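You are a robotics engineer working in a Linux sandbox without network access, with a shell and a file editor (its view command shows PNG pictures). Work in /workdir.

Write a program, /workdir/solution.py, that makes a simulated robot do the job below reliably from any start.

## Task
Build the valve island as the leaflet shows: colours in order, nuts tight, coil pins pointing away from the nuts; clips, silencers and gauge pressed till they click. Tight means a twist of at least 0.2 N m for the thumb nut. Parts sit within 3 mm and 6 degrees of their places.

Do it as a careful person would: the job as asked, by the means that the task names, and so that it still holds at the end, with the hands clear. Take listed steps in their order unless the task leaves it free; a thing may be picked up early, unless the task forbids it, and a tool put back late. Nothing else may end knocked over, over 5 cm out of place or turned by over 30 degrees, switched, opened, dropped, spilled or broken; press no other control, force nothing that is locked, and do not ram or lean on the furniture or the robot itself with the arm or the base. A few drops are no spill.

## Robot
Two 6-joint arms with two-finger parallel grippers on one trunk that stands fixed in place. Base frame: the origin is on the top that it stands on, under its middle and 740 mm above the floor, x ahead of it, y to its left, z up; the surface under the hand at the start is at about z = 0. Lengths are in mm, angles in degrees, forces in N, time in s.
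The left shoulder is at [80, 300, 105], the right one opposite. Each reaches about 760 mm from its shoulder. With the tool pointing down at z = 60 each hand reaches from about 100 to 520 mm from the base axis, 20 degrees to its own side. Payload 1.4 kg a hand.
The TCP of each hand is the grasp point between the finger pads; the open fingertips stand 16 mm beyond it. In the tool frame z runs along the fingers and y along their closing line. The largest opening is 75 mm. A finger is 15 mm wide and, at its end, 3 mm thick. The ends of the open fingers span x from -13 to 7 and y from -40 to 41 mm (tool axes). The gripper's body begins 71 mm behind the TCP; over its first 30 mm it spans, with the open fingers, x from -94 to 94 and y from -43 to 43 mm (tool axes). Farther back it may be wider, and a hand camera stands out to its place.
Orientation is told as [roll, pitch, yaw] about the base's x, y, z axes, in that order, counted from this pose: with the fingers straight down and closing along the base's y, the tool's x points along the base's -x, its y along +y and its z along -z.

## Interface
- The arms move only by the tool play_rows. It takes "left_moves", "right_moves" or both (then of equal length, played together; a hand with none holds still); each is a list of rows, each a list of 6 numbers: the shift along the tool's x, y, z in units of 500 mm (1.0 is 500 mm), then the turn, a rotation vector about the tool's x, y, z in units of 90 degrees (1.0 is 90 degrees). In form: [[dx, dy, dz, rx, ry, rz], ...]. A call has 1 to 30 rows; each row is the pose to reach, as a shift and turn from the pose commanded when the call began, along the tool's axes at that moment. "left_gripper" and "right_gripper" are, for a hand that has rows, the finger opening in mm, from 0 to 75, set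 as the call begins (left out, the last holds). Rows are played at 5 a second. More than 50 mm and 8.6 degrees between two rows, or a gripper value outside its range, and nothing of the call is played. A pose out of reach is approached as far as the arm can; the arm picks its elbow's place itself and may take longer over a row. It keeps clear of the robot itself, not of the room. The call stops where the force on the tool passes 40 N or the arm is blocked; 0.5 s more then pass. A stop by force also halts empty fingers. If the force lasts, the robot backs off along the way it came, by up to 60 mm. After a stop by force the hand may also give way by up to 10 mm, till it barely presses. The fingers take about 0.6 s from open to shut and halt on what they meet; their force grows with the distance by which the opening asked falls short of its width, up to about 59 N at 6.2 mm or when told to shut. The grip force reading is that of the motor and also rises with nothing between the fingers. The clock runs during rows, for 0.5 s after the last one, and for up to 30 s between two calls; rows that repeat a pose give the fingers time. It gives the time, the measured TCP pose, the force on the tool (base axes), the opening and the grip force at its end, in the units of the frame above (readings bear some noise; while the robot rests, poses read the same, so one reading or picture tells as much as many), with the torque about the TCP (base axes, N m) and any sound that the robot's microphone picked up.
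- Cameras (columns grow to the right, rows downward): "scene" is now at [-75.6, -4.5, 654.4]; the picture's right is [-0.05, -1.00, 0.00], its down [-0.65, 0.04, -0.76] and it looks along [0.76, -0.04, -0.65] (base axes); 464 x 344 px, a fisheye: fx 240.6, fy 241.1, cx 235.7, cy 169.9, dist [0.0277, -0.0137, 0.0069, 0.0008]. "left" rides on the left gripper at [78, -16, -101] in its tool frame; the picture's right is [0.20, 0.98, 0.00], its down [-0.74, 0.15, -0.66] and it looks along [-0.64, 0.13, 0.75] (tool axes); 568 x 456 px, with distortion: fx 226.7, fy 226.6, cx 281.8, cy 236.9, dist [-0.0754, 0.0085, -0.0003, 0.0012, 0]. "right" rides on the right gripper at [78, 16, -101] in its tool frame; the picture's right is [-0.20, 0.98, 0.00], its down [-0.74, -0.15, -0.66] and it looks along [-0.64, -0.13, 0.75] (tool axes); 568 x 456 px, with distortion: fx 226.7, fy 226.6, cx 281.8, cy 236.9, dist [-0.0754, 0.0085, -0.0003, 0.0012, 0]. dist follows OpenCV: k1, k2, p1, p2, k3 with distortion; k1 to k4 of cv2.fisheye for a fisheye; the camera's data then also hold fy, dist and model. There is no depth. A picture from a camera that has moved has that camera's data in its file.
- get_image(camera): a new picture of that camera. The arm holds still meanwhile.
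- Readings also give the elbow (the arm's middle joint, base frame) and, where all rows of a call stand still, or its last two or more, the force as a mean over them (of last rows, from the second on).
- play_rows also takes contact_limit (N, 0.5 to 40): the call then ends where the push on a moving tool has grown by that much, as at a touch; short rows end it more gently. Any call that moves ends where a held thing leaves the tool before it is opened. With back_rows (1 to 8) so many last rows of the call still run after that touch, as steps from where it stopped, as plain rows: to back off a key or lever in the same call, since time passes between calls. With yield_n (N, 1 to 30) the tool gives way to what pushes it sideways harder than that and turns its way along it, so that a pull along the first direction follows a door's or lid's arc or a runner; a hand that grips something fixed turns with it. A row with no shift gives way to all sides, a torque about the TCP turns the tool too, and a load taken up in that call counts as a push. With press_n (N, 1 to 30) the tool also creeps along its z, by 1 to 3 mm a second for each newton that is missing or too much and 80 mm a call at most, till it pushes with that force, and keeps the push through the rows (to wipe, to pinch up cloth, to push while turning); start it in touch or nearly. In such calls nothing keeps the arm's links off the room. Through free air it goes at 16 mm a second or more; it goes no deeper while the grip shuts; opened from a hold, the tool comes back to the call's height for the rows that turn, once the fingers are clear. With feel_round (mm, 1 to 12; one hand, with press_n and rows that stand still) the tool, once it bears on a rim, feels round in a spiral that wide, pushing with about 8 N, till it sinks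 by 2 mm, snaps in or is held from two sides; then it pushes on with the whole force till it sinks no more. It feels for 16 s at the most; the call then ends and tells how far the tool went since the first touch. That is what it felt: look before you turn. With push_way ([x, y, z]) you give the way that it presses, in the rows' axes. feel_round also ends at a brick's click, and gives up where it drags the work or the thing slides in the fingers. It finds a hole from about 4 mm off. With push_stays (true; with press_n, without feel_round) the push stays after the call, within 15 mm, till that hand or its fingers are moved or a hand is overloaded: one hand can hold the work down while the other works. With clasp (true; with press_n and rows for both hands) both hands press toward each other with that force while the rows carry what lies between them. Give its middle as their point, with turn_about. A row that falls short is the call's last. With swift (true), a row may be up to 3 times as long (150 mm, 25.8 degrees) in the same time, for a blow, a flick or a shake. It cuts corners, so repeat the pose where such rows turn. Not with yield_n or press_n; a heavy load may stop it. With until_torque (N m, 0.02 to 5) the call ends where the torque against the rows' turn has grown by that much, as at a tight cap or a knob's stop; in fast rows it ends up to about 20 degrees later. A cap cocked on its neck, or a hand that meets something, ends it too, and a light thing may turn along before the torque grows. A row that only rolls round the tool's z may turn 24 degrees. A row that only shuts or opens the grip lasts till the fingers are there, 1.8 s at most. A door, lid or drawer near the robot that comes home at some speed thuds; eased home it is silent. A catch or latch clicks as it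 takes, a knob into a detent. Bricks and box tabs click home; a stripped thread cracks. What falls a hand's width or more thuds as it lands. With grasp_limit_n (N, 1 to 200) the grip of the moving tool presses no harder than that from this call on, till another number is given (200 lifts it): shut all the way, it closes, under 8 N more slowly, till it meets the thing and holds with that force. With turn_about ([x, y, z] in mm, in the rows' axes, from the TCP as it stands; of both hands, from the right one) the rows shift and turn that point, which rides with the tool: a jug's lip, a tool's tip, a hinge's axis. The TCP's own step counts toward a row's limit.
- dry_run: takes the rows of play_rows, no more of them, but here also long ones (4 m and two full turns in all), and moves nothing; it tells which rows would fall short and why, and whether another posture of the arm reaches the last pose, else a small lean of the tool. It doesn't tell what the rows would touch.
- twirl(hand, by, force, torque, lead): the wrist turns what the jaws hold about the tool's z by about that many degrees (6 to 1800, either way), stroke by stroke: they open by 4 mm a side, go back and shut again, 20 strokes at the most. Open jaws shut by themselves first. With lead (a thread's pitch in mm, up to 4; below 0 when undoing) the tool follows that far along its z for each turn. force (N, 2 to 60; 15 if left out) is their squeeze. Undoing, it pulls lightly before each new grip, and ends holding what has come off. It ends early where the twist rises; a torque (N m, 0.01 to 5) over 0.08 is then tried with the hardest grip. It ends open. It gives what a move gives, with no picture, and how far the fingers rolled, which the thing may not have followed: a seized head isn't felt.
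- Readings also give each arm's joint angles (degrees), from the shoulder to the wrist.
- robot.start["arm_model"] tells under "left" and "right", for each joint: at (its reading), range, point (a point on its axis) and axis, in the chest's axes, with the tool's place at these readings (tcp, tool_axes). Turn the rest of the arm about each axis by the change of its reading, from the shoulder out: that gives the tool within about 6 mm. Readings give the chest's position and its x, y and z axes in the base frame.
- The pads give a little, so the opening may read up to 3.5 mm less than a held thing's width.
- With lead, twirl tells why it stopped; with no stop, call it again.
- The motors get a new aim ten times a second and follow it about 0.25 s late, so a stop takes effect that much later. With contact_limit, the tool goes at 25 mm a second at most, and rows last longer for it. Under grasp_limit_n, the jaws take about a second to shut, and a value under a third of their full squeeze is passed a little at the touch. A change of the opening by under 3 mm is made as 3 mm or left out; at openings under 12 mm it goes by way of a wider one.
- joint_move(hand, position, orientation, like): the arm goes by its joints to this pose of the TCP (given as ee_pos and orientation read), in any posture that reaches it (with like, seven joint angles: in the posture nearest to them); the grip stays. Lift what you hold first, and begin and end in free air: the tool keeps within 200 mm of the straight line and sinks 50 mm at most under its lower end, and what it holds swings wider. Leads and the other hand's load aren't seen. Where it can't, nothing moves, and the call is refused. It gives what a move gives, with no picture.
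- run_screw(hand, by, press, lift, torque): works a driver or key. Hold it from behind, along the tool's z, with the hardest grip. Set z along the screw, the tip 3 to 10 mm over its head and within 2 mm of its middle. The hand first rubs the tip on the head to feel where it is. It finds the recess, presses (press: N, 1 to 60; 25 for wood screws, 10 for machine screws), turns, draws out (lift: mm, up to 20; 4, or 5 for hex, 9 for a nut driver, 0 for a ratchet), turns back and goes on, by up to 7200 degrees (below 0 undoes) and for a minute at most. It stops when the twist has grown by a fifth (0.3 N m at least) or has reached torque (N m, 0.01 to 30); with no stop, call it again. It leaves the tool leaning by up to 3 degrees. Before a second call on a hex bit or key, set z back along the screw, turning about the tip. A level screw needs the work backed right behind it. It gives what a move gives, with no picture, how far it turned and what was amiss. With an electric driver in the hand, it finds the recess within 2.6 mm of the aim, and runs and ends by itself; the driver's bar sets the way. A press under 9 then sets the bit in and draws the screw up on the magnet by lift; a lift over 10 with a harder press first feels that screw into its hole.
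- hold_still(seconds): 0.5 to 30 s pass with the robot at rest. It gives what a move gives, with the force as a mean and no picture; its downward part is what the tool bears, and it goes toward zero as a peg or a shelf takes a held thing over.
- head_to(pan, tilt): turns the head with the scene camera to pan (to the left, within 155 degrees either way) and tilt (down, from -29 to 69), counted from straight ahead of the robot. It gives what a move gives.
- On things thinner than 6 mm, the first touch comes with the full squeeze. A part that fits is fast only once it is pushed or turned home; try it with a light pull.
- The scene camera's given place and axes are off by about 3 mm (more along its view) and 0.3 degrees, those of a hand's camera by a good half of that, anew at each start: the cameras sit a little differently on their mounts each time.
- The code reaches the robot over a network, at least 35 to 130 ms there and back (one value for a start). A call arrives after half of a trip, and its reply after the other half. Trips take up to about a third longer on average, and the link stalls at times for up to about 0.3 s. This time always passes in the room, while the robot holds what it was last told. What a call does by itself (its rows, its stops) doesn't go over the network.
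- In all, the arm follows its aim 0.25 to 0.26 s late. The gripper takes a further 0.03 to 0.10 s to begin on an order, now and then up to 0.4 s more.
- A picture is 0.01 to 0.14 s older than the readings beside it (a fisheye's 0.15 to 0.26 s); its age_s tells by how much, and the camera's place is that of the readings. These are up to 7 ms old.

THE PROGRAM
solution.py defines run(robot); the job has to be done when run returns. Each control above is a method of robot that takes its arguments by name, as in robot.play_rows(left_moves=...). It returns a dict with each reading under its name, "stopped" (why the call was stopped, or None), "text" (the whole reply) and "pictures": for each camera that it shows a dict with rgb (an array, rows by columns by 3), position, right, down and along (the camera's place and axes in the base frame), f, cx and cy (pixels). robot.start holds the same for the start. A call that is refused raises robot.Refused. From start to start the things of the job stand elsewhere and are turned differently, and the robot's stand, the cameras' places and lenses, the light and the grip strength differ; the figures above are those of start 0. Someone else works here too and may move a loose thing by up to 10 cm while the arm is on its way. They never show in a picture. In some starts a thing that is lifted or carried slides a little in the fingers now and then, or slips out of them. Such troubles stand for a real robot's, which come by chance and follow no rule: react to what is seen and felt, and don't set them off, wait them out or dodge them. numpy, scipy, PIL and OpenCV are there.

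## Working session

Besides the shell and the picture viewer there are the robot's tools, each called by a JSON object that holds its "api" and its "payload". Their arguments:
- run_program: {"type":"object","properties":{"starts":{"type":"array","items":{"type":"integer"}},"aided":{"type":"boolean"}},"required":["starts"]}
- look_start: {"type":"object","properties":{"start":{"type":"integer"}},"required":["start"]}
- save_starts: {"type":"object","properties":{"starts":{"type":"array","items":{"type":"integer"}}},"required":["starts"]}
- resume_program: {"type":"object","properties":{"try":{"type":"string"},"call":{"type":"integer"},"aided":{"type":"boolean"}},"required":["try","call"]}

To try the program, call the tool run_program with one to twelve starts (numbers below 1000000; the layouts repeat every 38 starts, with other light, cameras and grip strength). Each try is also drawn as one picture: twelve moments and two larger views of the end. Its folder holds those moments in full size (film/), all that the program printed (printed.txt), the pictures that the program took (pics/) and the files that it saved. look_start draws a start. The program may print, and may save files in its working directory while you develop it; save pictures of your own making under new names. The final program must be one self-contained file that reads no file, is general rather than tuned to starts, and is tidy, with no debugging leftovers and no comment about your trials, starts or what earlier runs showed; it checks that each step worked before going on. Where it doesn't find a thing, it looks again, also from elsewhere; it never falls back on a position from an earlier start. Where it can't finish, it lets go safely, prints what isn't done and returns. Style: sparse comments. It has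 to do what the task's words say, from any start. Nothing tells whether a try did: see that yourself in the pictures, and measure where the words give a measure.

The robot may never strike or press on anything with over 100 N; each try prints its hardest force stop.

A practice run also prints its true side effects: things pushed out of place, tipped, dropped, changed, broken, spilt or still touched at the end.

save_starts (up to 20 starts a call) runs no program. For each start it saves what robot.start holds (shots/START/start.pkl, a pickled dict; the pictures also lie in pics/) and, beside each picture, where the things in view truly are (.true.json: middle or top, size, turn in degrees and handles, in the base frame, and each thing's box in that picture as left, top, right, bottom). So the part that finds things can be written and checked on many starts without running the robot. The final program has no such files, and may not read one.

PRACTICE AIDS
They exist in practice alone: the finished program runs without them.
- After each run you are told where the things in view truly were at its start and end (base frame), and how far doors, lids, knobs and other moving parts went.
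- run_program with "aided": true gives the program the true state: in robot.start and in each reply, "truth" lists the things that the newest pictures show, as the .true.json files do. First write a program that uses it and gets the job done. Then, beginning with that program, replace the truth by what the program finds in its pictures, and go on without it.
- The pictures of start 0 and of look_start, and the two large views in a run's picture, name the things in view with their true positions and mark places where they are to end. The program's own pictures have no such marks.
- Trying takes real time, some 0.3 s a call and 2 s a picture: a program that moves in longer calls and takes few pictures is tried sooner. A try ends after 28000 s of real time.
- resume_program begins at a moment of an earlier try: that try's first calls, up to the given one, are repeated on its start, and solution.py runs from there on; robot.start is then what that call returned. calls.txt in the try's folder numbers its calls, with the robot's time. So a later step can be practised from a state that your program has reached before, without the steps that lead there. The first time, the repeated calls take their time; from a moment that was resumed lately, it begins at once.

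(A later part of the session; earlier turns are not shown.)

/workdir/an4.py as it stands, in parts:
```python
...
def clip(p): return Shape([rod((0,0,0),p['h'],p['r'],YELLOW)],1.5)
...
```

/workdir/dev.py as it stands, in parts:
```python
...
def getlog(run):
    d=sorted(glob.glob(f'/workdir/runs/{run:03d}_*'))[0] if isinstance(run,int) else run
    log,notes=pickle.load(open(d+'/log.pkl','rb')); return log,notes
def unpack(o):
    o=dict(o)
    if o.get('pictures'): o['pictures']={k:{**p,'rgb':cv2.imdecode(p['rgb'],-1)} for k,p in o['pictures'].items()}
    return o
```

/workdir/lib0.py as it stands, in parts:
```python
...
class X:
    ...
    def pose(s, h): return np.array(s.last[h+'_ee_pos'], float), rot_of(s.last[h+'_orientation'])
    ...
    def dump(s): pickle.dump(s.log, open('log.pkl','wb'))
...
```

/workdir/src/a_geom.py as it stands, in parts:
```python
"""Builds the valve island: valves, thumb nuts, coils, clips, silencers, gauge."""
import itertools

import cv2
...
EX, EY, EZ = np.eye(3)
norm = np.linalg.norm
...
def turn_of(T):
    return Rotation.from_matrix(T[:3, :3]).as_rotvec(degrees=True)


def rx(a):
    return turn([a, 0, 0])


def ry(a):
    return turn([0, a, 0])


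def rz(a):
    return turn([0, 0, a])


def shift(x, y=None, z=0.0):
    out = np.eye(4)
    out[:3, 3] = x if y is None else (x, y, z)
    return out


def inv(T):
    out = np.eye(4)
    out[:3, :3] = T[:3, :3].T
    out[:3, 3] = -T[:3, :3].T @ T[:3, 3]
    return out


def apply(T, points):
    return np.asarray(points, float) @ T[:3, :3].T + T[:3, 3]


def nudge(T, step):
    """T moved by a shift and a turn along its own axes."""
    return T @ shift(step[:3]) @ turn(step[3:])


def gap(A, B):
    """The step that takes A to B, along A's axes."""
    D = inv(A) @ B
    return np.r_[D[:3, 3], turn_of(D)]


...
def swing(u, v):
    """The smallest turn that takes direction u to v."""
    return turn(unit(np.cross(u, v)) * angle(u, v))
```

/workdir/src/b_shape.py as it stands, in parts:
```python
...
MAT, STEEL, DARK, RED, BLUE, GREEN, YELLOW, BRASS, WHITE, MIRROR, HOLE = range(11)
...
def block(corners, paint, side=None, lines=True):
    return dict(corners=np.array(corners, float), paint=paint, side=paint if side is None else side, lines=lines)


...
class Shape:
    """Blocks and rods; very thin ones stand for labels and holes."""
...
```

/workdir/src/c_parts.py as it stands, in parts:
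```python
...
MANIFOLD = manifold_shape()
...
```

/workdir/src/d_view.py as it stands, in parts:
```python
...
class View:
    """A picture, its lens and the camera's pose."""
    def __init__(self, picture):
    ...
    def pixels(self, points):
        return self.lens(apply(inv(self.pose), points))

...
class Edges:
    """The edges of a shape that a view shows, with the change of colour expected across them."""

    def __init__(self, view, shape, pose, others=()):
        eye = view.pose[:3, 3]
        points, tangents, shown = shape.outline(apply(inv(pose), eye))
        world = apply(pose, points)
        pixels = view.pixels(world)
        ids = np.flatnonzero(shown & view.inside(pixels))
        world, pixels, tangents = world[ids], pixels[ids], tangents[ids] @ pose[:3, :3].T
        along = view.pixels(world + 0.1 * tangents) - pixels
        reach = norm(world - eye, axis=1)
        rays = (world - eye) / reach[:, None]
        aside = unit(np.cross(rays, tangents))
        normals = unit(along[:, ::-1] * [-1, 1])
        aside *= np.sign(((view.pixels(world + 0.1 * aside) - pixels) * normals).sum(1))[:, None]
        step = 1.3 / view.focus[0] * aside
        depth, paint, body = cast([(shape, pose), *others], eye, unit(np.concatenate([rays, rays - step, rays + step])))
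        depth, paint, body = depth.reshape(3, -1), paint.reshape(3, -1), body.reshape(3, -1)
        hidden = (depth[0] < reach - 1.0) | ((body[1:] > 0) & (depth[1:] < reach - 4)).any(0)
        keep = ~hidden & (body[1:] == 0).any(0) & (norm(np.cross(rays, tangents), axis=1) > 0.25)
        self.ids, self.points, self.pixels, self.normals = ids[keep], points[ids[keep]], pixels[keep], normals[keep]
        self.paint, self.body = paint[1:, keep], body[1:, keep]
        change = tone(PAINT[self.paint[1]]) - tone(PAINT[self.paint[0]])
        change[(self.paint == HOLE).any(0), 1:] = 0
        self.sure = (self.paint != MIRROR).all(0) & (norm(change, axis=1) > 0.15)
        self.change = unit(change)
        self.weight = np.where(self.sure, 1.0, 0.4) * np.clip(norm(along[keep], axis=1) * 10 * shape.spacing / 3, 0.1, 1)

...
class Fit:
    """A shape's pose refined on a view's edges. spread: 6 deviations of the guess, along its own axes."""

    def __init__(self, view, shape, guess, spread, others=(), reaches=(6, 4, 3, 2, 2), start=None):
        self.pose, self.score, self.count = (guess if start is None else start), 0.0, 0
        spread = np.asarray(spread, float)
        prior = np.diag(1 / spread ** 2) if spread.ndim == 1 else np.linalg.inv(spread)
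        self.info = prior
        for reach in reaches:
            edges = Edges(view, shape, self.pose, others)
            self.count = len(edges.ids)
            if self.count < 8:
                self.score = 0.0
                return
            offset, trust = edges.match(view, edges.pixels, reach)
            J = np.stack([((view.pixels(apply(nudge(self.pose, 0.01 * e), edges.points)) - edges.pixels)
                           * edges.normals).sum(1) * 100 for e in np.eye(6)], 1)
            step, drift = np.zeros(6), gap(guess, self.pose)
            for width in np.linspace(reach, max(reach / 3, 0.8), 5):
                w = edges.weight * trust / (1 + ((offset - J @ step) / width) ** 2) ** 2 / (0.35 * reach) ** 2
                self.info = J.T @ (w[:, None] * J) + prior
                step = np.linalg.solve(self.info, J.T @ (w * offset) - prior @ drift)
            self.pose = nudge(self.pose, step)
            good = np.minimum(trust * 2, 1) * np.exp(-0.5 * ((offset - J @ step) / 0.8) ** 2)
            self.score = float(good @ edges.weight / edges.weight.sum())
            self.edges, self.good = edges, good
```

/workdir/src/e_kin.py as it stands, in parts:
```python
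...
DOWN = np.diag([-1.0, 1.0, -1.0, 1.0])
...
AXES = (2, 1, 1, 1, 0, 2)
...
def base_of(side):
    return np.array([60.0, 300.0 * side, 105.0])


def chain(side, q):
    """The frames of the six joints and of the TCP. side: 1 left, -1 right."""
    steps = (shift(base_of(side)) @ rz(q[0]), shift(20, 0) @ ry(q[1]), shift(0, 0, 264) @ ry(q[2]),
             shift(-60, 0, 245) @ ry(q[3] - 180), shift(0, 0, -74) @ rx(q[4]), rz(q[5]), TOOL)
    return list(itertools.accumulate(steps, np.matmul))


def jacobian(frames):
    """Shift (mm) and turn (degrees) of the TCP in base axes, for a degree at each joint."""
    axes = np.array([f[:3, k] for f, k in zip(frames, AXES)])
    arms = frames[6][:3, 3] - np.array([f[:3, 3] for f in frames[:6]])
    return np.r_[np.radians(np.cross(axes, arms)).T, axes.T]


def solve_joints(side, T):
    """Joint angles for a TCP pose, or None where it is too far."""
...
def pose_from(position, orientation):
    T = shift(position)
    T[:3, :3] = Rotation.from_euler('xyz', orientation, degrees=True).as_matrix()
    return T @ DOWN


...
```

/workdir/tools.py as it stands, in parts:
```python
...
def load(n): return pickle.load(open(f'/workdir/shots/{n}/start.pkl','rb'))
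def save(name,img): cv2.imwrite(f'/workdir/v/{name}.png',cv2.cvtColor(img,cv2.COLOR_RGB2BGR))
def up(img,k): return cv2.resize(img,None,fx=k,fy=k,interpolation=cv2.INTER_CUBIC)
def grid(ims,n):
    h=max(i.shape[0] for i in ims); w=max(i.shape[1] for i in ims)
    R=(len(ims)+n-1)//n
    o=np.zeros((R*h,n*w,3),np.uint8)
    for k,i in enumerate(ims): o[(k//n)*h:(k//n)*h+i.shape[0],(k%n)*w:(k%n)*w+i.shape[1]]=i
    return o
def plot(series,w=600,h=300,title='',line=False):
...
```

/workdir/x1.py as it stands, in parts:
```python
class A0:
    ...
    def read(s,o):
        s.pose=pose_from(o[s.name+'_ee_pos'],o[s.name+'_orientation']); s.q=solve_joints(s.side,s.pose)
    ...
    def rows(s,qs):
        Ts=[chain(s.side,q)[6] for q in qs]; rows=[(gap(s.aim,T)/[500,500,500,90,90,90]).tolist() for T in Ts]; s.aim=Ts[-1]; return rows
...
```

```bash
cd /workdir; cat > an8.py <<'E'
from dev import *
for d in sorted(glob.glob('runs/008_*'))[:4]:
    log,notes=getlog(d); print(d)
    home=solve_joints(1,shift(360,300,150)@ry(-15)@DOWN)
    for tag in ('d8','d12','s4'):
        for a in (0,1):
            E=np.array([n[4][a]-home for n in notes if n[1]==tag]); P=np.array([chain(1,home+e)[6][:3,3]-chain(1,home)[6][:3,3] for e in E])
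            print(tag,a,E.mean(0),E.std(0),P.mean(0).round(1),P.std(0).round(1))
    for a in (0,1):
        E=np.array([n[4][a]-n[2][-1] for n in notes if n[1]=='appr']); print('appr',E[:3].mean(0),E[:3].std(0),E[3:].mean(0),E[3:].std(0))
log,notes=getlog('runs/008_start3')
C=np.array([n[2][-1]-home for n in notes if n[1]=='creep']); Q=np.array([n[4][0]-home for n in notes if n[1]=='creep']); Q2=np.array([n[4][1]-home for n in notes if n[1]=='creep'])
save('a',grid([plot([(C[:,j],Q[:,j]),(C[:,j],Q2[:,j])],400,300,'J%d'%j,True) for j in range(6)],3))
E
python an8.py
```

```text
runs/008_start1
d8 0 [-0.06  0.52  0.14  0.09  0.17 -0.01] [0.13 0.23 0.47 0.59 0.32 0.23] [-0.6  0.2 -3.2] [4.2 1.3 2.4]
d8 1 [-0.15  0.52  0.21 -0.01  0.18 -0.  ] [0.18 0.5  0.63 0.51 0.39 0.39] [-0.4 -0.2 -3.5] [4.8 1.7 2.8]
d12 0 [-0.01 -0.06  0.09 -0.08 -0.39 -0.06] [0.16 0.07 0.31 0.43 0.05 0.15] [-0.1 -1.2 -0.1] [1.2 0.9 1.5]
d12 1 [ 0.04 -0.03  0.08 -0.08 -0.45 -0.02] [0.28 0.08 0.41 0.31 0.07 0.34] [-0.  -1.1 -0.2] [1.2 1.3 1.7]
s4 0 [-0.    0.33  0.05  0.12 -0.07  0.  ] [0.05 0.06 0.08 0.07 0.07 0.09] [-0.5 -0.2 -1.9] [0.3 0.3 0.1]
s4 1 [ 0.13  0.31  0.06  0.18 -0.13 -0.01] [0.06 0.03 0.1  0.08 0.05 0.06] [-0.8  0.3 -1.9] [0.3 0.3 0.5]
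appr [-0.45 -1.05  1.27 -1.21  1.15  0.87] [0.05 0.12 0.17 0.06 0.05 0.18] [ 0.48  1.44 -1.1   1.52 -1.11 -0.86] [0.14 0.14 0.17 0.12 0.13 0.05]
appr [-0.64 -1.13  1.47 -1.21  1.28  1.24] [0.1  0.07 0.05 0.09 0.13 0.03] [ 0.61  1.46 -1.17  1.31 -1.24 -0.98] [0.07 0.17 0.2  0.11 0.08 0.03]
runs/008_start21
d8 0 [-0.04  0.56  0.08  0.11  0.07 -0.13] [0.17 0.33 0.34 0.57 0.52 0.47] [-0.4  0.1 -3.1] [3.9 2.  1.7]
d8 1 [-0.16  0.53  0.11  0.06  0.15  0.01] [0.18 0.46 0.29 0.45 0.31 0.35] [-0.3 -0.4 -3.1] [3.1 1.7 1.5]
d12 0 [ 0.04 -0.02  0.03 -0.12 -0.52 -0.09] [0.16 0.05 0.31 0.46 0.09 0.36] [ 0.3 -1.2 -0. ] [1.2 0.8 1.3]
d12 1 [ 0.01 -0.02  0.01 -0.04 -0.39 -0.06] [0.14 0.13 0.2  0.34 0.05 0.3 ] [ 0.1 -1.   0.1] [0.7 0.8 1.1]
s4 0 [ 0.09  0.24  0.11  0.05 -0.22  0.01] [0.02 0.06 0.07 0.13 0.13 0.02] [-0.4 -0.2 -1.7] [0.6 0.5 0.1]
s4 1 [ 0.08  0.09  0.14  0.12 -0.05 -0.01] [0.07 0.12 0.18 0.1  0.04 0.06] [-1.   0.3 -1.2] [0.4 0.2 0.3]
appr [-0.48 -0.99  1.3  -1.45  1.39  1.02] [0.05 0.09 0.18 0.05 0.04 0.09] [ 0.45  1.26 -1.    1.61 -1.39 -1.28] [0.04 0.08 0.07 0.04 0.05 0.12]
appr [-0.57 -1.12  1.41 -1.25  1.19  1.05] [0.09 0.01 0.06 0.09 0.12 0.12] [ 0.49  1.53 -1.12  1.49 -1.16 -1.03] [0.11 0.18 0.19 0.08 0.09 0.11]
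runs/008_start3
d8 0 [-0.12  0.34  0.4  -0.01  0.25 -0.  ] [0.27 0.43 0.48 0.68 0.43 0.49] [-1.2  0.1 -3.5] [4.8 2.3 2.8]
d8 1 [-0.09  0.41  0.4   0.01  0.17 -0.01] [0.25 0.44 0.45 0.8  0.32 0.37] [-1.3  0.1 -3.9] [5.2 1.9 2.5]
d12 0 [ 0.01 -0.05  0.03 -0.02 -0.46 -0.03] [0.25 0.16 0.27 0.36 0.04 0.31] [-0.1 -1.3  0.1] [1.5 1.4 1.1]
d12 1 [ 0.12 -0.11  0.18 -0.17 -0.37 -0.19] [0.18 0.05 0.19 0.39 0.05 0.21] [-0.1 -0.3 -0.3] [1.5 0.8 0.9]
s4 0 [ 0.18  0.05  0.44  0.01 -0.11 -0.15] [0.06 0.09 0.18 0.07 0.11 0.07] [-1.7  0.7 -2.3] [0.5 0.4 0.5]
s4 1 [ 0.04  0.07  0.19  0.17 -0.04 -0.06] [0.15 0.24 0.2  0.22 0.05 0.13] [-1.4  0.1 -1.3] [0.4 0.9 0.5]
appr [-0.4  -1.01  1.31 -1.44  1.18  0.88] [0.09 0.09 0.11 0.1  0.06 0.19] [ 0.58  1.54 -1.16  1.69 -1.24 -1.11] [0.16 0.17 0.18 0.09 0.15 0.12]
appr [-0.6  -1.15  1.5  -1.66  1.2   1.07] [0.1  0.28 0.24 0.07 0.06 0.08] [ 0.51  1.53 -1.14  1.81 -1.2  -0.92] [0.16 0.11 0.03 0.05 0.1  0.21]
runs/008_start7
d8 0 [-0.19  0.53  0.14  0.18  0.19  0.14] [0.37 0.47 0.38 0.74 0.34 0.58] [-0.9 -0.6 -3.3] [4.5 2.4 1.6]
d8 1 [-0.02  0.64  0.19 -0.09  0.23 -0.  ] [0.09 0.41 0.33 0.47 0.41 0.2 ] [ 0.1  0.6 -4. ] [3.4 1.2 1.6]
d12 0 [ 0.05  0.07 -0.03 -0.06 -0.36 -0.12] [0.2  0.1  0.26 0.38 0.04 0.23] [ 0.4 -0.7 -0.2] [1.5 0.8 1.7]
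d12 1 [ 0.   -0.09  0.24 -0.15 -0.59  0.05] [0.17 0.07 0.23 0.42 0.04 0.14] [-0.4 -1.7 -0.6] [1.1 0.9 1. ]
s4 0 [ 0.05  0.2   0.24  0.14 -0.11 -0.02] [0.12 0.14 0.16 0.16 0.01 0.02] [-1.4 -0.1 -2.1] [0.7 0.6 0.4]
s4 1 [ 0.13  0.29  0.    0.13 -0.21  0.06] [0.09 0.06 0.08 0.08 0.13 0.08] [-0.3  0.  -1.5] [0.3 0.4 0.6]
appr [-0.47 -1.02  1.42 -1.5   1.01  1.1 ] [0.17 0.07 0.18 0.18 0.11 0.07] [ 0.39  1.63 -1.41  1.79 -0.97 -0.96] [0.13 0.02 0.2  0.19 0.07 0.08]
appr [-0.56 -1.14  1.33 -1.26  1.45  0.87] [0.1  0.21 0.29 0.14 0.12 0.1 ] [ 0.51  1.47 -1.22  1.62 -1.39 -0.89] [0.15 0.19 0.1  0.1  0.14 0.15]
```

View /workdir/v/a.png

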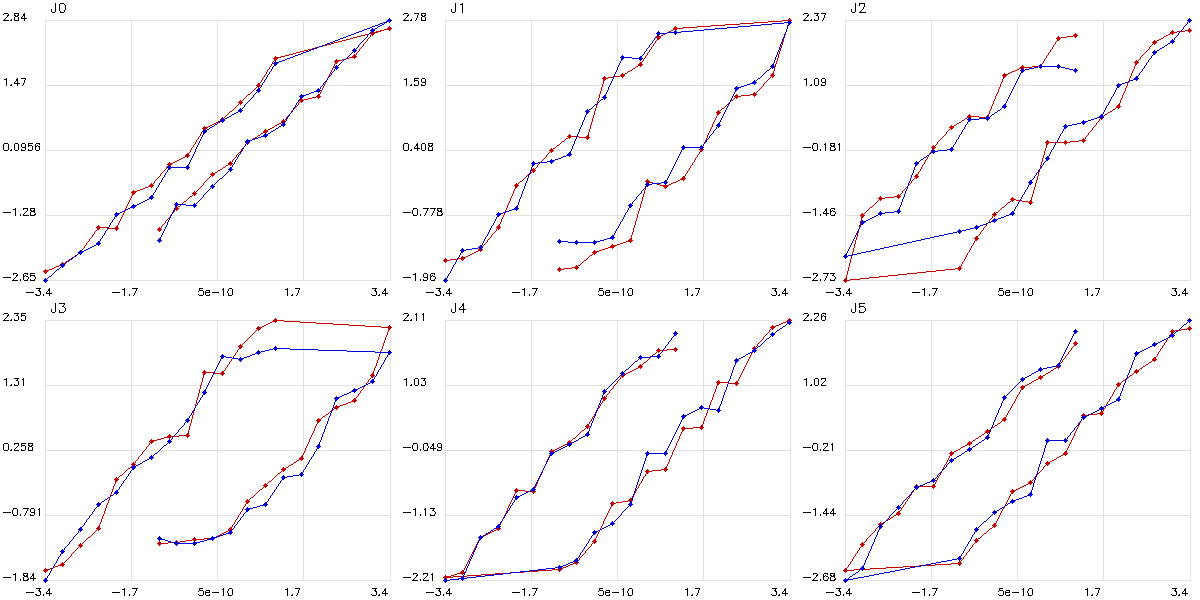

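```bash
cd /workdir; python - <<'E'
import re
s=open('src/d_view.py').read()
s=s.replace("def __init__(self, view, shape, pose, others=()):\n        eye","def __init__(self, view, shape, pose, others=(), silhouette=False):\n        eye")
s=s.replace("        self.ids, self.points,","        if silhouette:\n            keep &= (body[1:] != 0).any(0)\n        self.ids, self.points,")
s=s.replace("reaches=(6, 4, 3, 2, 2), start=None):","reaches=(6, 4, 3, 2, 2), start=None, silhouette=False):")
s=s.replace("edges = Edges(view, shape, self.pose, others)","edges = Edges(view, shape, self.pose, others, silhouette)")
open('src/d_view.py','w').write(s)
s=open('src/a_geom.py').read()
s=s.replace("import itertools\n","import functools\nimport itertools\n")
open('src/a_geom.py','w').write(s)
E
cat >> src/c_parts.py <<'E'

TIP = 14.3


def finger_piece(side, width, *levels):
    """A piece of a finger between two levels, each (z, back x, front x, inner y, outer y)."""
    return block([(level[1 + i], side * (width / 2 + level[3 + j]), level[0])
                  for i in (0, 1) for j in (0, 1) for level in levels], DARK)


@functools.lru_cache(maxsize=64)
def fingers(width):
    """The fingers as the hand's camera sees them."""
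    rib = [(-62.3, -1.7, 6.3, 0, 25.2), (-54.5, -1.7, 6.3, 0, 25.2), (-12.3, -1.7, 6.3, 0, 7.6),
           (TIP, -1.7, 6.3, 0, 2.85)]
    plate = [(-34.1, -47.8, -1.7, 2, 5), (TIP, -6.6, -1.7, 0, 2.85)]
    return Shape([finger_piece(side, width, *pair) for side in (-1, 1) for pair in (*zip(rib, rib[1:]), plate)], 3)
E
cat > an9.py <<'E'
from dev import *
data={}
for d in sorted(glob.glob('runs/008_*')):
    log,notes=getlog(d); rows=[]; last=dict(log[0][2]); corr={}
    for n in notes:
        if n[1]!='cal': continue
        i,_,h,q,cmd,M=n; o=log[i-2][2]; v=View(unpack(log[i-1][2])['pictures'][h]); v.blind[325:]=1
        T=pose_from(o[h+'_ee_pos'],o[h+'_orientation']); mount=inv(T)@v.pose; w=o[h+'_width']
        cam=v.pose.copy(); v.pose=mount
        ff=Fit(v,fingers(round(w,1)),np.eye(4),[2,2,2,.2,.2,.2],silhouette=True,reaches=(6,4,3,2,2))
        v.pose=cam; hand=[(fingers(round(w,1)),T@ff.pose)]
        C=corr.get(h,np.eye(4)); best=None
        for dx in (0,-3,3,-6,6):
            for dy in (0,-3,3):
                v.pose=T@C@rx(dy)@ry(dx)@mount; hand=[(fingers(round(w,1)),v.pose@inv(mount)@ff.pose)]
                f=Fit(v,MANIFOLD,M,[20,20,20,5,5,5],hand,reaches=(12,8,5,3,2,2))
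                if best is None or f.score>best[0].score: best=(f,v.pose)
                if best[0].score>.7: break
            if best[0].score>.7: break
        f,vp=best; camM=inv(f.pose)@vp
        if f.score>.6: corr[h]=inv(T)@M@camM@inv(mount); corr[h][:3,3]=0
        rows.append(dict(h=h,q=q,cmd=cmd,M=M,mount=mount,fing=gap(np.eye(4),ff.pose),fs=ff.score,camM=camM,score=f.score,count=f.count,info=f.info,T=T))
    data[d]=rows
    for h in ('left','right'):
        R=[r for r in rows if r['h']==h]; F=np.array([r['fing'] for r in R]); E=np.array([gap(r['T'],r['M']@r['camM']@inv(r['mount'])) for r in R if r['score']>.6])
        print(d,h,'score',np.percentile([r['score'] for r in R],[0,20,50]),'fing',F.mean(0),F.std(0),'\n    err',E.mean(0),E.std(0))
pickle.dump(data,open('cal.pkl','wb'))
E
python an9.py
```

```text
runs/008_start1 left score [0.86 0.88 0.89] fing [-0.87  0.35 -0.66 -0.01  0.01 -0.01] [0.29 0.37 0.18 0.1  0.03 0.07] 
    err [ 0.86 -4.56  0.29 -0.61 -1.46 -0.96] [3.7  1.7  2.15 1.44 0.73 0.48]
runs/008_start1 right score [0.85 0.86 0.88] fing [ 0.45  0.06  0.23  0.12 -0.05  0.03] [0.61 0.24 0.32 0.05 0.05 0.05] 
    err [-1.19  5.75  1.18  0.6  -1.08 -1.19] [4.31 1.79 2.24 0.98 0.68 0.43]
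runs/008_start21 left score [0.81 0.86 0.88] fing [-2.16  1.13  3.4   0.02  0.11  0.04] [0.68 0.39 0.23 0.07 0.07 0.02] 
    err [ 1.97 -0.83 -2.04 -0.44 -0.88  1.23] [0.8  1.29 1.4  0.58 0.3  0.4 ]
runs/008_start21 right score [0.23 0.38 0.84] fing [ 1.81  0.41  0.41 -0.01  0.03  0.07] [0.39 0.27 0.28 0.08 0.05 0.07] 
    err [  3.11 -10.86   5.85   0.83   4.35   0.36] [14.   12.51  3.82  4.88  1.4   1.86]
runs/008_start3 left score [0.8  0.82 0.86] fing [ 1.23 -0.42  0.68  0.09  0.05 -0.04] [0.2  0.31 0.21 0.06 0.03 0.04] 
    err [2.01 2.91 1.24 1.14 0.89 1.63] [2.7  3.83 2.15 1.46 1.43 0.41]
runs/008_start3 right score [0.85 0.87 0.89] fing [-2.12 -0.59  5.37 -0.05  0.05  0.05] [0.46 0.34 0.23 0.05 0.03 0.05] 
    err [ 2.26  2.35 -5.54  0.89 -0.06  1.79] [1.64 1.26 0.69 0.37 0.81 0.42]
runs/008_start7 left score [0.76 0.81 0.82] fing [-0.3  -0.06 -0.53  0.12 -0.04 -0.03] [0.34 0.63 0.18 0.13 0.05 0.07] 
    err [ 3.31 -3.26  1.49 -1.43  0.43 -0.21] [1.89 2.94 1.99 0.4  0.75 0.25]
runs/008_start7 right score [0.81 0.83 0.85] fing [-1.55  0.22 -0.1   0.12 -0.09 -0.04] [0.31 0.6  0.27 0.12 0.04 0.08] 
    err [ 5.18  1.85 -2.97  0.63 -0.57  2.3 ] [1.28 4.12 0.96 0.55 0.63 0.26]
```

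```bash
cd /workdir; sed -i 's/for dx in (0,-3,3,-6,6):/for dx in (0,-2.5,2.5,-5,5,-7.5,7.5):/; s/for dy in (0,-3,3):/for dy in (0,-2.5,2.5,-5,5,7.5,-7.5):/; s/if f.score>.6: corr/if f.score>.72: corr/; s/>.7: break/>.75: break/g' an9.py; python an9.py | grep -A1 "21 right"
cat > an10.py <<'E'
from dev import *
from scipy.optimize import least_squares
data=pickle.load(open('cal.pkl','rb'))
MASS=[(1,(0,0,132),1.5),(2,(-55,0,130),1.0),(3,(0,0,-40),.5),(5,(0,0,-60),.9)]
def grav(side,q):
    F=chain(side,q); tau=np.zeros(6)
    for k,p,m in MASS:
        c=apply(F[k],p)
        for j in range(k+1): tau[j]+=np.cross((c-F[j][:3,3])/1000,[0,0,-9.81*m])@F[j][:3,AXES[j]]
    return tau
def fit(rows,terms,show=False):
    rows=[r for r in rows if r['score']>.72]
    for r in rows: r['side']=1 if r['h']=='left' else -1; r['tau']=grav(r['side'],r['q']); r['s']=np.clip((r['cmd']-r['q'])/[.4,1,1,1,1,1],-1,1)
    sig=dict(off=[2]*6,flex=[1e-3,.3,.3,1,1,1],back=[.3]*6,gs=[1e-3,.5,.5,.5,.5,.5],mount=[3,3,3,.25,.25,.25],scale=[.02]*6,base=[2,2,2,.3,.3,.3],tool=[3,3,3,2,2,2],sin=[1]*6,cos=[1]*6)
    S=np.r_[[3,3,.5,.01,.01,.4],np.tile(np.concatenate([sig[t] for t in terms]),2)]; n=6*len(terms)
    def res(x):
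        M=nudge(shift(rows[0]['M'][0,3],rows[0]['M'][1,3])@rz(turn_of(rows[0]['M'])[2]),x[:6]); out=[]
        for r in rows:
            p=dict(zip(terms,x[6+n*(r['side']<0):][:n].reshape(-1,6))); z=np.zeros(6)
            q=r['q']+p.get('off',z)+p.get('flex',z)*r['tau']+p.get('back',z)*r['s']+p.get('gs',z)*np.tanh(r['tau']/.1)+p.get('scale',z)*(r['q']-[0,0,90,60,0,0])+p.get('sin',z)*np.sin(np.radians(r['q']))+p.get('cos',z)*np.cos(np.radians(r['q']))
            B=shift(base_of(r['side'])); T=nudge(B,p.get('base',z))@inv(B)@chain(r['side'],q)[6]; T=nudge(T,p.get('tool',z))
            Tm=M@r['camM']@inv(nudge(r['mount'],p.get('mount',z)))
            out.append(gap(T,Tm))
        return np.array(out)
    W=np.array([.5,.5,.5,.15,.15,.15])
    s=least_squares(lambda x:np.r_[(res(x*S)/W).ravel(),x],np.zeros(len(S)),max_nfev=6); x=s.x*S; R=res(x)
    print(terms,'rms',np.sqrt((R**2).mean(0)))
    if show:
        print(' M',x[:6])
        for a in (0,1): print('  ',*[f'{t}{p}' for t,p in zip(terms,x[6+n*a:][:n].reshape(-1,6))])
    return R,rows
if __name__=='__main__':
  for d,rows in data.items():
    print(d)
    for terms in (['off','mount'],['off','mount','flex'],['off','mount','tool'],['off','mount','back'],['off','mount','gs'],['off','mount','scale']): fit(rows,terms)
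    fit(rows,['off','mount','flex','back','gs'],True)
E
python an10.py
```

```text
runs/008_start21 right score [0.51 0.85 0.88] fing [ 1.81  0.41  0.41 -0.01  0.03  0.07] [0.39 0.27 0.28 0.08 0.05 0.07] 
    err [ 1.23 -8.55  6.76  1.17  4.69  0.47] [12.7  13.28  5.33  4.4   1.41  1.71]
runs/008_start1
['off', 'mount'] rms [0.81 0.76 0.83 0.15 0.21 0.17]
['off', 'mount', 'flex'] rms [0.75 0.67 0.78 0.16 0.19 0.17]
['off', 'mount', 'tool'] rms [0.81 0.75 0.82 0.15 0.21 0.17]
['off', 'mount', 'back'] rms [0.56 0.57 0.7  0.12 0.18 0.1 ]
['off', 'mount', 'gs'] rms [0.77 0.75 0.82 0.17 0.2  0.17]
['off', 'mount', 'scale'] rms [0.63 0.6  0.75 0.14 0.19 0.18]
['off', 'mount', 'flex', 'back', 'gs'] rms [0.5  0.51 0.68 0.11 0.16 0.1 ]
 M [ 8.99 -0.34 -0.3  -0.01  0.02  0.04]
   off[-0.36 -0.13 -0.44 -2.14  1.38  1.2 ] mount[-0.93 -1.32  0.38 -0.15  0.13  0.1 ] flex[ 0.    0.03  0.12 -0.03  0.62  0.  ] back[-0.2   0.01  0.04 -0.03 -0.11 -0.15] gs[ 0.   -0.01 -0.03  0.29 -0.02  0.  ]
   off[ 0.5   0.07 -2.02 -1.25 -1.41  0.91] mount[ 0.75  0.27  1.43  0.13 -0.05 -0.05] flex[-0.    0.05  0.34 -0.03 -0.36  0.  ] back[-0.22 -0.05 -0.03 -0.04 -0.21 -0.12] gs[ 0.    0.   -0.13 -0.07  0.04  0.  ]
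runs/008_start21
['off', 'mount'] rms [6.29 6.82 2.1  0.29 0.27 0.25]
['off', 'mount', 'flex'] rms [6.06 6.71 2.16 0.27 0.33 0.27]
['off', 'mount', 'tool'] rms [6.28 6.8  2.1  0.29 0.27 0.25]
['off', 'mount', 'back'] rms [6.18 6.77 1.98 0.32 0.31 0.22]
['off', 'mount', 'gs'] rms [6.25 6.83 2.11 0.26 0.28 0.25]
['off', 'mount', 'scale'] rms [5.86 6.45 2.17 0.38 0.3  0.28]
['off', 'mount', 'flex', 'back', 'gs'] rms [5.93 6.65 1.9  0.31 0.36 0.25]
 M [-27.3  -18.48   1.89  -0.03  -0.    -4.16]
   off[-3.52 -0.95  0.76 -1.15 -0.16 -1.75] mount[-1.32 -0.69 -2.94 -0.45  0.14  0.18] flex[ 0.    0.08 -0.1   0.84  0.16 -0.  ] back[-0.17 -0.04  0.05 -0.03 -0.11 -0.17] gs[ 0.   -0.06  0.05 -0.04  0.23 -0.  ]
   off[-3.36 -0.39 -0.66  8.96  1.04 -0.94] mount[ -2.62 -17.55   6.55   0.05  -0.12   0.33] flex[ 0.    0.23 -0.7   4.15 -4.82  0.  ] back[ 0.08 -0.03  0.29  0.11  0.25  0.01] gs[-0.   -0.02 -0.04 -0.25  0.94  0.  ]
runs/008_start3
['off', 'mount'] rms [1.06 0.93 0.84 0.25 0.22 0.33]
['off', 'mount', 'flex'] rms [1.02 0.89 0.75 0.22 0.21 0.33]
['off', 'mount', 'tool'] rms [1.06 0.93 0.84 0.25 0.22 0.33]
['off', 'mount', 'back'] rms [0.72 0.63 0.72 0.19 0.19 0.25]
['off', 'mount', 'gs'] rms [1.   0.96 0.86 0.23 0.21 0.33]
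['off', 'mount', 'scale'] rms [0.97 0.86 0.83 0.21 0.21 0.31]
['off', 'mount', 'flex', 'back', 'gs'] rms [0.62 0.61 0.66 0.16 0.18 0.25]
 M [-1.47 -0.84  0.35 -0.01  0.01  0.14]
   off[ 1.11 -0.55  0.76 -0.12 -2.66 -2.5 ] mount[-1.    3.11  0.05 -0.22  0.13  0.19] flex[-0.    0.08  0.06 -0.05 -0.5  -0.  ] back[-0.2  -0.18 -0.14 -0.14 -0.18 -0.2 ] gs[ 0.   -0.03  0.05  0.41  0.15 -0.  ]
   off[ 0.54 -0.87  0.77 -0.41 -1.35 -2.1 ] mount[ 1.26  2.68 -5.27 -0.13 -0.01  0.  ] flex[-0.    0.06 -0.02  0.24  0.73  0.  ] back[-0.26 -0.03  0.01 -0.07 -0.22 -0.27] gs[-0.   -0.05  0.05  0.22  0.09  0.  ]
runs/008_start7
['off', 'mount'] rms [0.87 0.77 0.64 0.17 0.2  0.16]
['off', 'mount', 'flex'] rms [0.75 0.77 0.5  0.13 0.19 0.16]
['off', 'mount', 'tool'] rms [0.87 0.77 0.64 0.17 0.2  0.16]
['off', 'mount', 'back'] rms [0.74 0.53 0.56 0.14 0.17 0.09]
['off', 'mount', 'gs'] rms [0.79 0.8  0.64 0.12 0.2  0.16]
['off', 'mount', 'scale'] rms [0.65 0.73 0.44 0.14 0.18 0.15]
['off', 'mount', 'flex', 'back', 'gs'] rms [0.61 0.47 0.4  0.1  0.17 0.1 ]
 M [ 6.59  2.31 -0.02 -0.    0.01  0.3 ]
   off[-0.38  0.19 -0.4   0.16  1.37  0.83] mount[-0.61  0.36  0.95 -0.12  0.22  0.2 ] flex[ 0.    0.03  0.09  0.28 -0.91  0.  ] back[-0.18 -0.1  -0.07 -0.06 -0.06 -0.11] gs[ 0.    0.01 -0.02  0.06  0.36  0.  ]
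   off[ 0.38 -0.91 -0.27 -0.82 -1.13 -2.28] mount[ 0.48 -0.52 -0.42  0.17 -0.23 -0.16] flex[-0.    0.08  0.16  0.36 -0.2   0.  ] back[-0.21 -0.05 -0.01 -0.06 -0.16 -0.11] gs[ 0.   -0.06 -0.02  0.11  0.15  0.  ]
```

```bash
cd /workdir; cat > src/g_space.py <<'E'


# ---------------------------------------------------------------- clearances


def hull(shape, pose):
    """A shape's solids as rows of (frame, half sizes, is round)."""
    out = []
    for s in shape.blocks:
        low, high = s['corners'].min(0), s['corners'].max(0)
        if (high - low).min() > 0.5:
            out.append((pose @ shift((low + high) / 2), (high - low) / 2, False))
    for s in shape.rods:
        if s['length'] > 0.5:
            frame = shift(s['foot'] + s['axis'] * s['length'] / 2) @ swing(EZ, s['axis'])
            out.append((pose @ frame, np.array([s['radius'], s['radius'], s['length'] / 2]), True))
    return out


class Room:
    """Obstacles, for distances from balls (rows of x, y, z, radius)."""

    def __init__(self, bodies):
        solids = [s for shape, pose in bodies for s in hull(shape, pose)]
        self.frames, self.half, self.round = (np.array(column) for column in zip(*solids))

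    def distances(self, points, which=slice(None)):
        frames, half = self.frames[which], self.half[which]
        local = np.abs((points[None] - frames[:, None, :3, 3]) @ frames[:, :3, :3])
        rods = self.round[which]
        local[rods, :, 0], local[rods, :, 1] = np.hypot(local[rods, :, 0], local[rods, :, 1]), 0
        beyond = local - half[:, None]
        return np.sqrt((np.maximum(beyond, 0) ** 2).sum(2)) + np.minimum(beyond.max(2), 0)

    def clearance(self, groups, enough=15.0):
        least = enough
        for balls in groups:
            middle = balls[:, :3].mean(0)
            reach = (norm(balls[:, :3] - middle, axis=1) + balls[:, 3]).max()
            near = np.flatnonzero(self.distances(middle[None])[:, 0] < reach + least)
            if len(near):
                least = min(least, (self.distances(balls[:, :3], near) - balls[:, 3]).min())
        return least


def moved(T, balls):
    return np.c_[apply(T, balls[:, :3]), balls[:, 3]]


def beads(a, b, radius):
    count = int(norm(np.subtract(b, a)) / (0.7 * radius)) + 2
    return np.c_[np.linspace(a, b, count), np.full(count, radius)]


def finger_skin(levels, step):
    """Points on a finger of the +y side, shut."""
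    out = []
    for z in levels:
        back = np.interp(z, (-64, -34, TIP), (-92, -48, -6.6))
        thick = np.interp(z, (-54.5, -12.3, TIP), (25.2, 7.6, 2.85))
        xs = np.linspace(back, 6.3, int((6.3 - back) / step) + 2)
        out += [(x, y, z, 0) for x in xs for y in np.linspace(0, thick, int(thick / step / 1.5) + 2)]
    return np.array(out)


SKINS = finger_skin(np.linspace(TIP, -20, 10), 4.0), finger_skin(np.linspace(-26, -70, 7), 8.0)
PALM = np.concatenate([beads((x, -30, -86), (x, 30, -86), 18) for x in (-80, -56, -32, -8)])


def hand_balls(side, width):
    """Fingertips, finger roots, and the body with its camera, in the tool's axes."""
    groups = [np.concatenate([(skin + [0, width / 2, 0, 0]) * [1, s, 1, 1] for s in (-1, 1)]) for skin in SKINS]
    camera = (84, -17 * side, -108)
    return groups + [np.concatenate([PALM, beads((-44, 0, -125), (-44, 0, -166), 42), beads((0, 0, -125), camera, 14),
                                     [(*camera, 24)]])]


def arm_balls(frames):
    shoulder, elbow, wrist, hand = (frames[k][:3, 3] for k in (1, 2, 3, 4))
    bend = apply(frames[2], (-60, 0, 20))
    return np.concatenate([beads(0.65 * shoulder + 0.35 * elbow, elbow, 48), beads(elbow, bend, 58),
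                           beads(bend, wrist, 42), beads(wrist, hand, 48)])
E
cat > an11.py <<'E'
from dev import *
L=pickle.load(open('runs/006_start2/log.pkl','rb'))
G=[o for t,o,c in L if t=='pic grip']; ims=[]
def balls(o,h):
    s=1 if h=='left' else -1; T=pose_from(o[h+'_ee_pos'],o[h+'_orientation']); F=chain(s,solve_joints(s,T))
    return np.concatenate([moved(T,b) for b in hand_balls(s,o[h+'_width'])]+[arm_balls(F)])
def show(v,B,k=2):
    im=up(v.rgb.astype(np.uint8),k); px=v.pixels(B[:,:3]); d=norm(B[:,:3]-v.pose[:3,3],axis=1)
    for p,r in zip(px,B[:,3]/d*v.focus[0]): cv2.circle(im,tuple(np.rint(p*k).astype(int).tolist()),int(r*k),(255,255,0),1)
    return im
for o in G[:2]:
    v=View(o['pictures']['left']); ims.append(np.ascontiguousarray(show(v,balls(o,'right'))[::-1,::-1][:700]))
save('a',grid(ims,2))
s=load(4); v=View(s['pictures']['scene']); save('b',show(v,np.r_[balls(s,'left'),balls(s,'right')],3))
E
python an11.py
```

```text
(no output)
```

View /workdir/v/a.png

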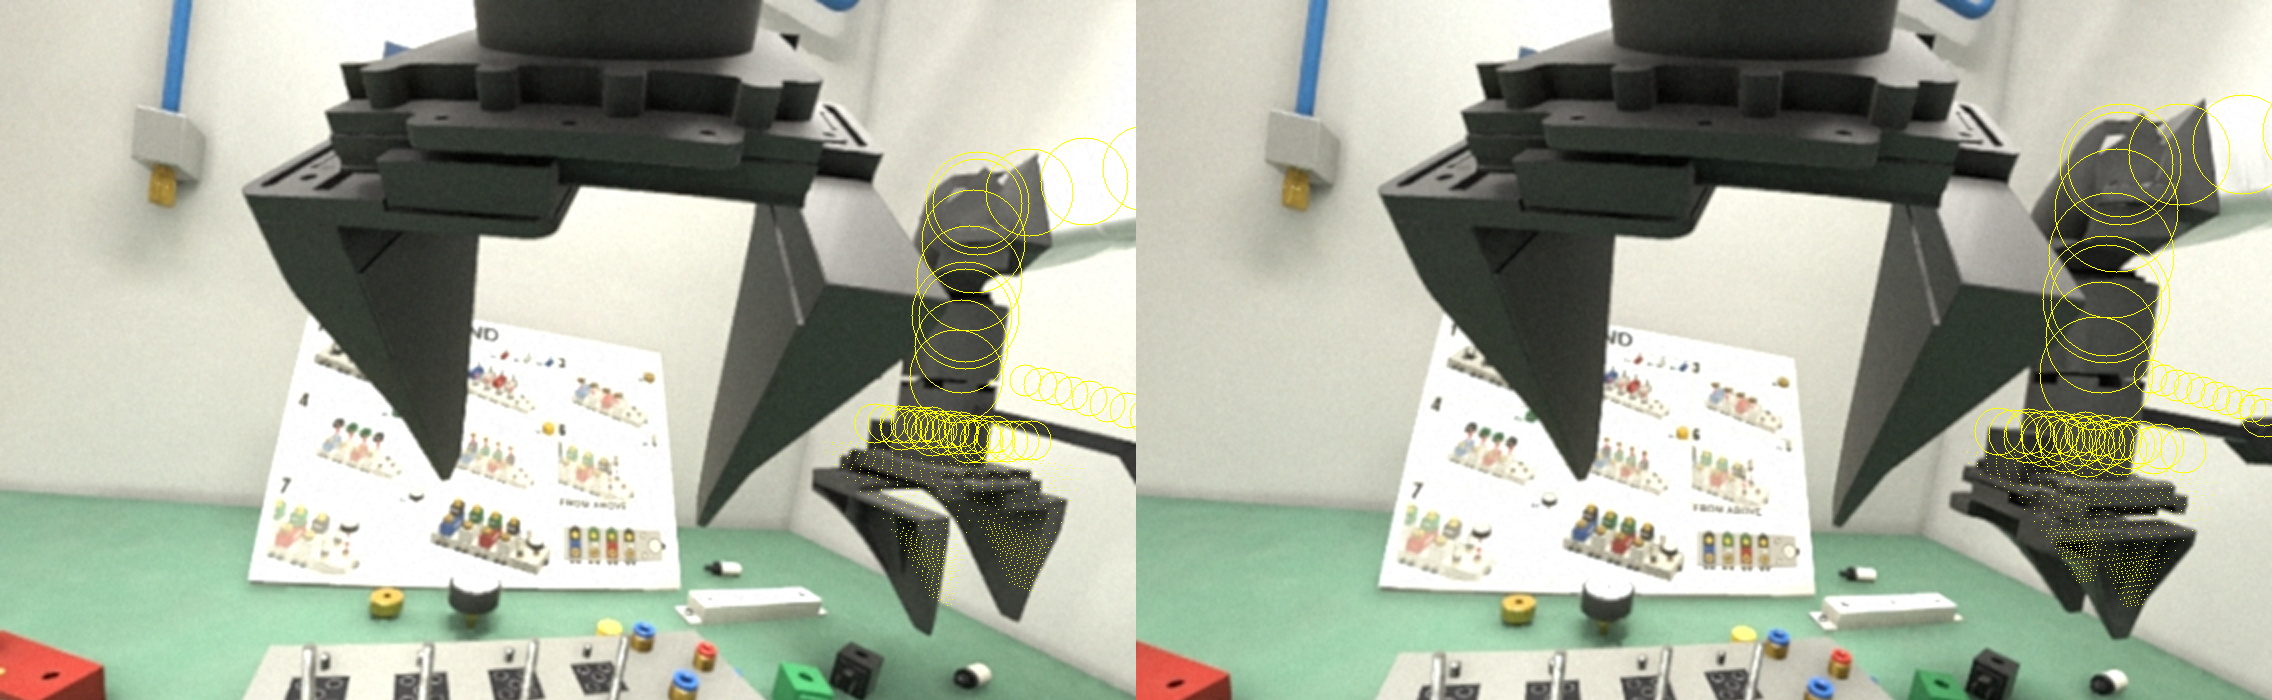

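View /workdir/v/b.png

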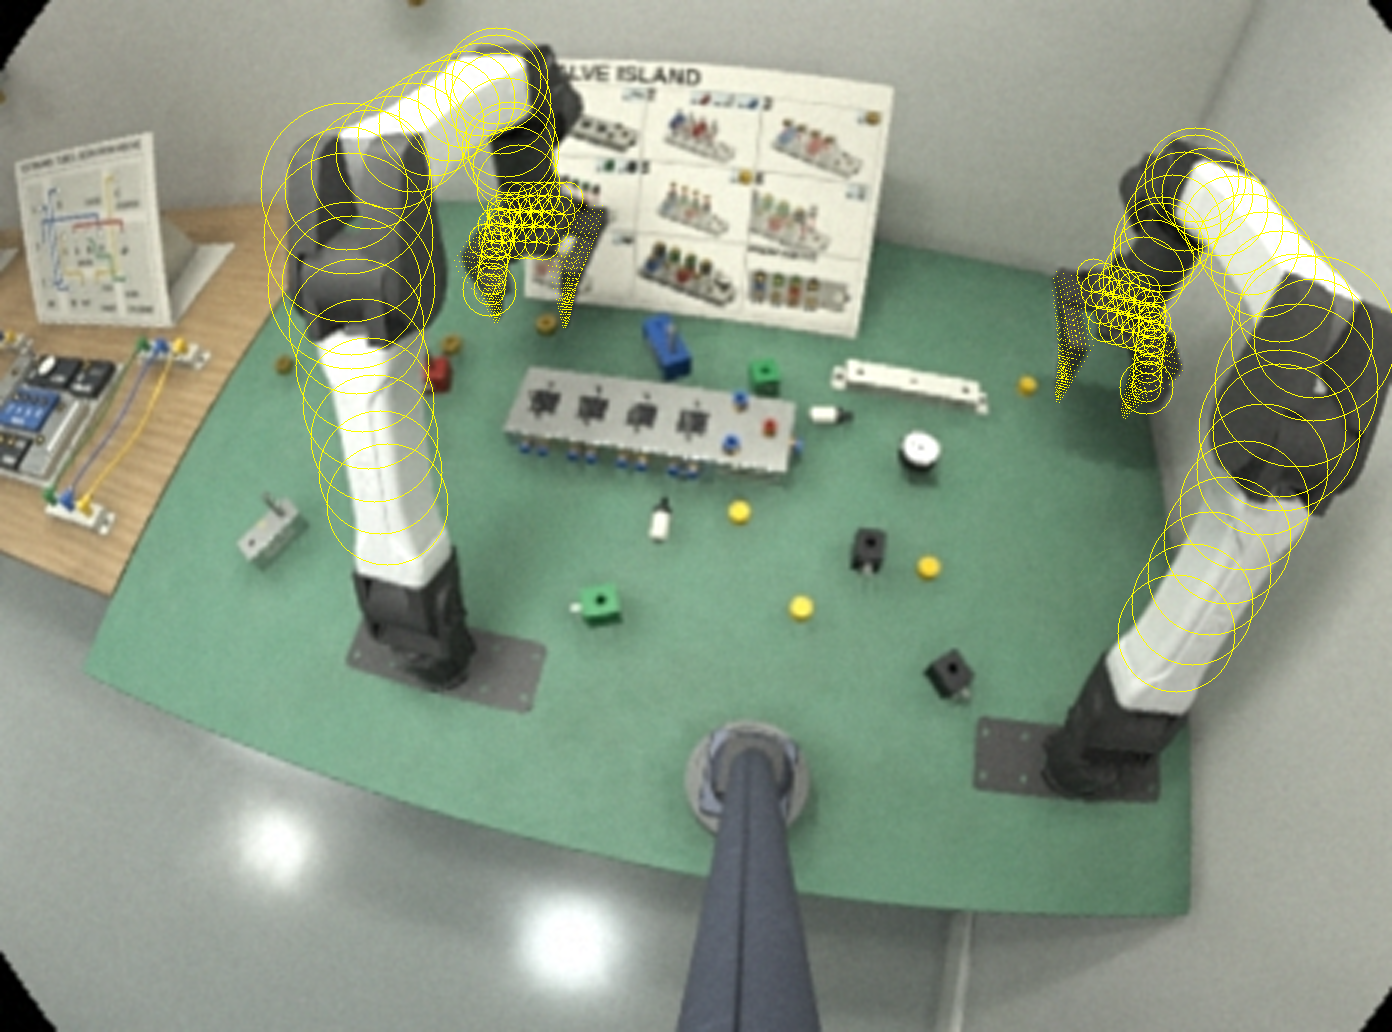

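```bash
cd /workdir; cat > an12.py <<'E'
from dev import *
from an10 import grav
for d in sorted(glob.glob('runs/008_*')):
    log,notes=getlog(d)
    for a,h in enumerate(('left','right')):
        E=[];Tq=[]
        for n in notes:
            if n[1] in('creep','appr','off'): q,c,o=n[4][a],n[2][-1],log[n[0]-1][2]
            elif n[1]=='cal' and n[2]==h: q,c,o=n[3],n[4],log[n[0]-2][2]
            else: continue
            J=jacobian(chain(1-2*a,q)); J[:3]*=180/np.pi/1000
            Tq.append(-J.T@np.r_[o[h+'_force'],o[h+'_wrist_torque']]); E.append(np.radians(c-q))
        E,Tq=np.array(E),np.array(Tq); k=[np.polyfit(E[:,j],Tq[:,j],1) for j in range(6)]
        print(d[5:],h,np.array(k).T[0],np.array(k).T[1],np.array([np.std(Tq[:,j]-np.polyval(k[j],E[:,j])) for j in range(6)]))
print(log[50][2]['text'][:900])
E
python an12.py
```

```text
008_start1 left [ 45.47 -34.88 135.6  -59.17  -3.43   9.29] [ 0.02 -0.3   0.05 -0.18 -0.03 -0.01] [0.27 0.59 0.71 1.17 0.17 0.13]
008_start1 right [ 41.57 -38.31 137.7  -69.52  -6.4    7.79] [ 0.04 -0.31  0.25 -0.05 -0.02 -0.  ] [0.32 0.7  0.8  1.43 0.17 0.18]
008_start21 left [ 53.1  -41.68 140.38 -60.22  -2.76   7.92] [ 0.07 -0.39  0.26 -0.25  0.02 -0.01] [0.53 0.62 0.95 1.4  0.16 0.17]
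008_start21 right [ 36.88 -33.48 134.03 -72.13  -4.16   7.61] [ 0.03 -0.31  0.18 -0.11 -0.    0.01] [0.27 0.54 0.58 1.1  0.18 0.16]
008_start3 left [ 51.3  -37.91 132.54 -62.33  -6.8   10.07] [ 0.07 -0.3   0.33 -0.28 -0.01 -0.02] [0.35 0.53 0.92 1.31 0.19 0.16]
008_start3 right [ 48.09 -34.77 131.6  -51.9   -5.91   7.18] [ 0.   -0.31  0.17 -0.12 -0.03 -0.02] [0.33 0.55 0.74 1.29 0.18 0.14]
008_start7 left [ 42.22 -42.33 136.1  -57.54  -6.88   7.69] [-0.01 -0.33  0.11 -0.25 -0.04  0.  ] [0.42 0.57 1.02 1.48 0.21 0.13]
008_start7 right [ 50.72 -36.87 133.25 -63.22  -4.13   8.99] [ 0.14 -0.23  0.38 -0.07 -0.01 -0.01] [0.32 0.38 0.92 1.17 0.16 0.16]
time: 72.8
left_ee_pos: [357.5, 297.2, 149.0]
left_orientation: [0.4, -14.9, -0.1]
left_force: [9.1, 1.9, 4.8]
left_wrist_torque: [-0.09, 0.19, -0.09]
left_width: 75.0
left_gripper_force: 0.2
left_joint angles: [0.8, 1.5, 0.0, 96.8, 66.7, 90.6, 0.6]
left_elbow: [87.0, 299.9, 368.9]
right_ee_pos: [359.5, -305.8, 147.6]
right_orientation: [0.0, -14.9, -0.3]
right_force: [8.4, 1.5, 4.6]
right_wrist_torque: [-0.09, 0.17, -0.06]
right_width: 75.0
right_gripper_force: 0.0
right_joint angles: [-1.1, 2.0, 0.0, 96.7, 66.5, 89.8, -0.8]
right_elbow: [89.1, -301.1, 369.0]
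left joints allow a turn about the tool's z of: [120.0, -120.0]
right joints allow a turn about the tool's z of: [120.0, -120.0]
chest position: [0.0, -0.0, 105.0]
chest axes: [[1.0, 0.0, 0.0], [0.0, 1.0, 0.0], [0.0, 0.0, 1.0]]
head pan, tilt: [-17.4, 44.8]
```

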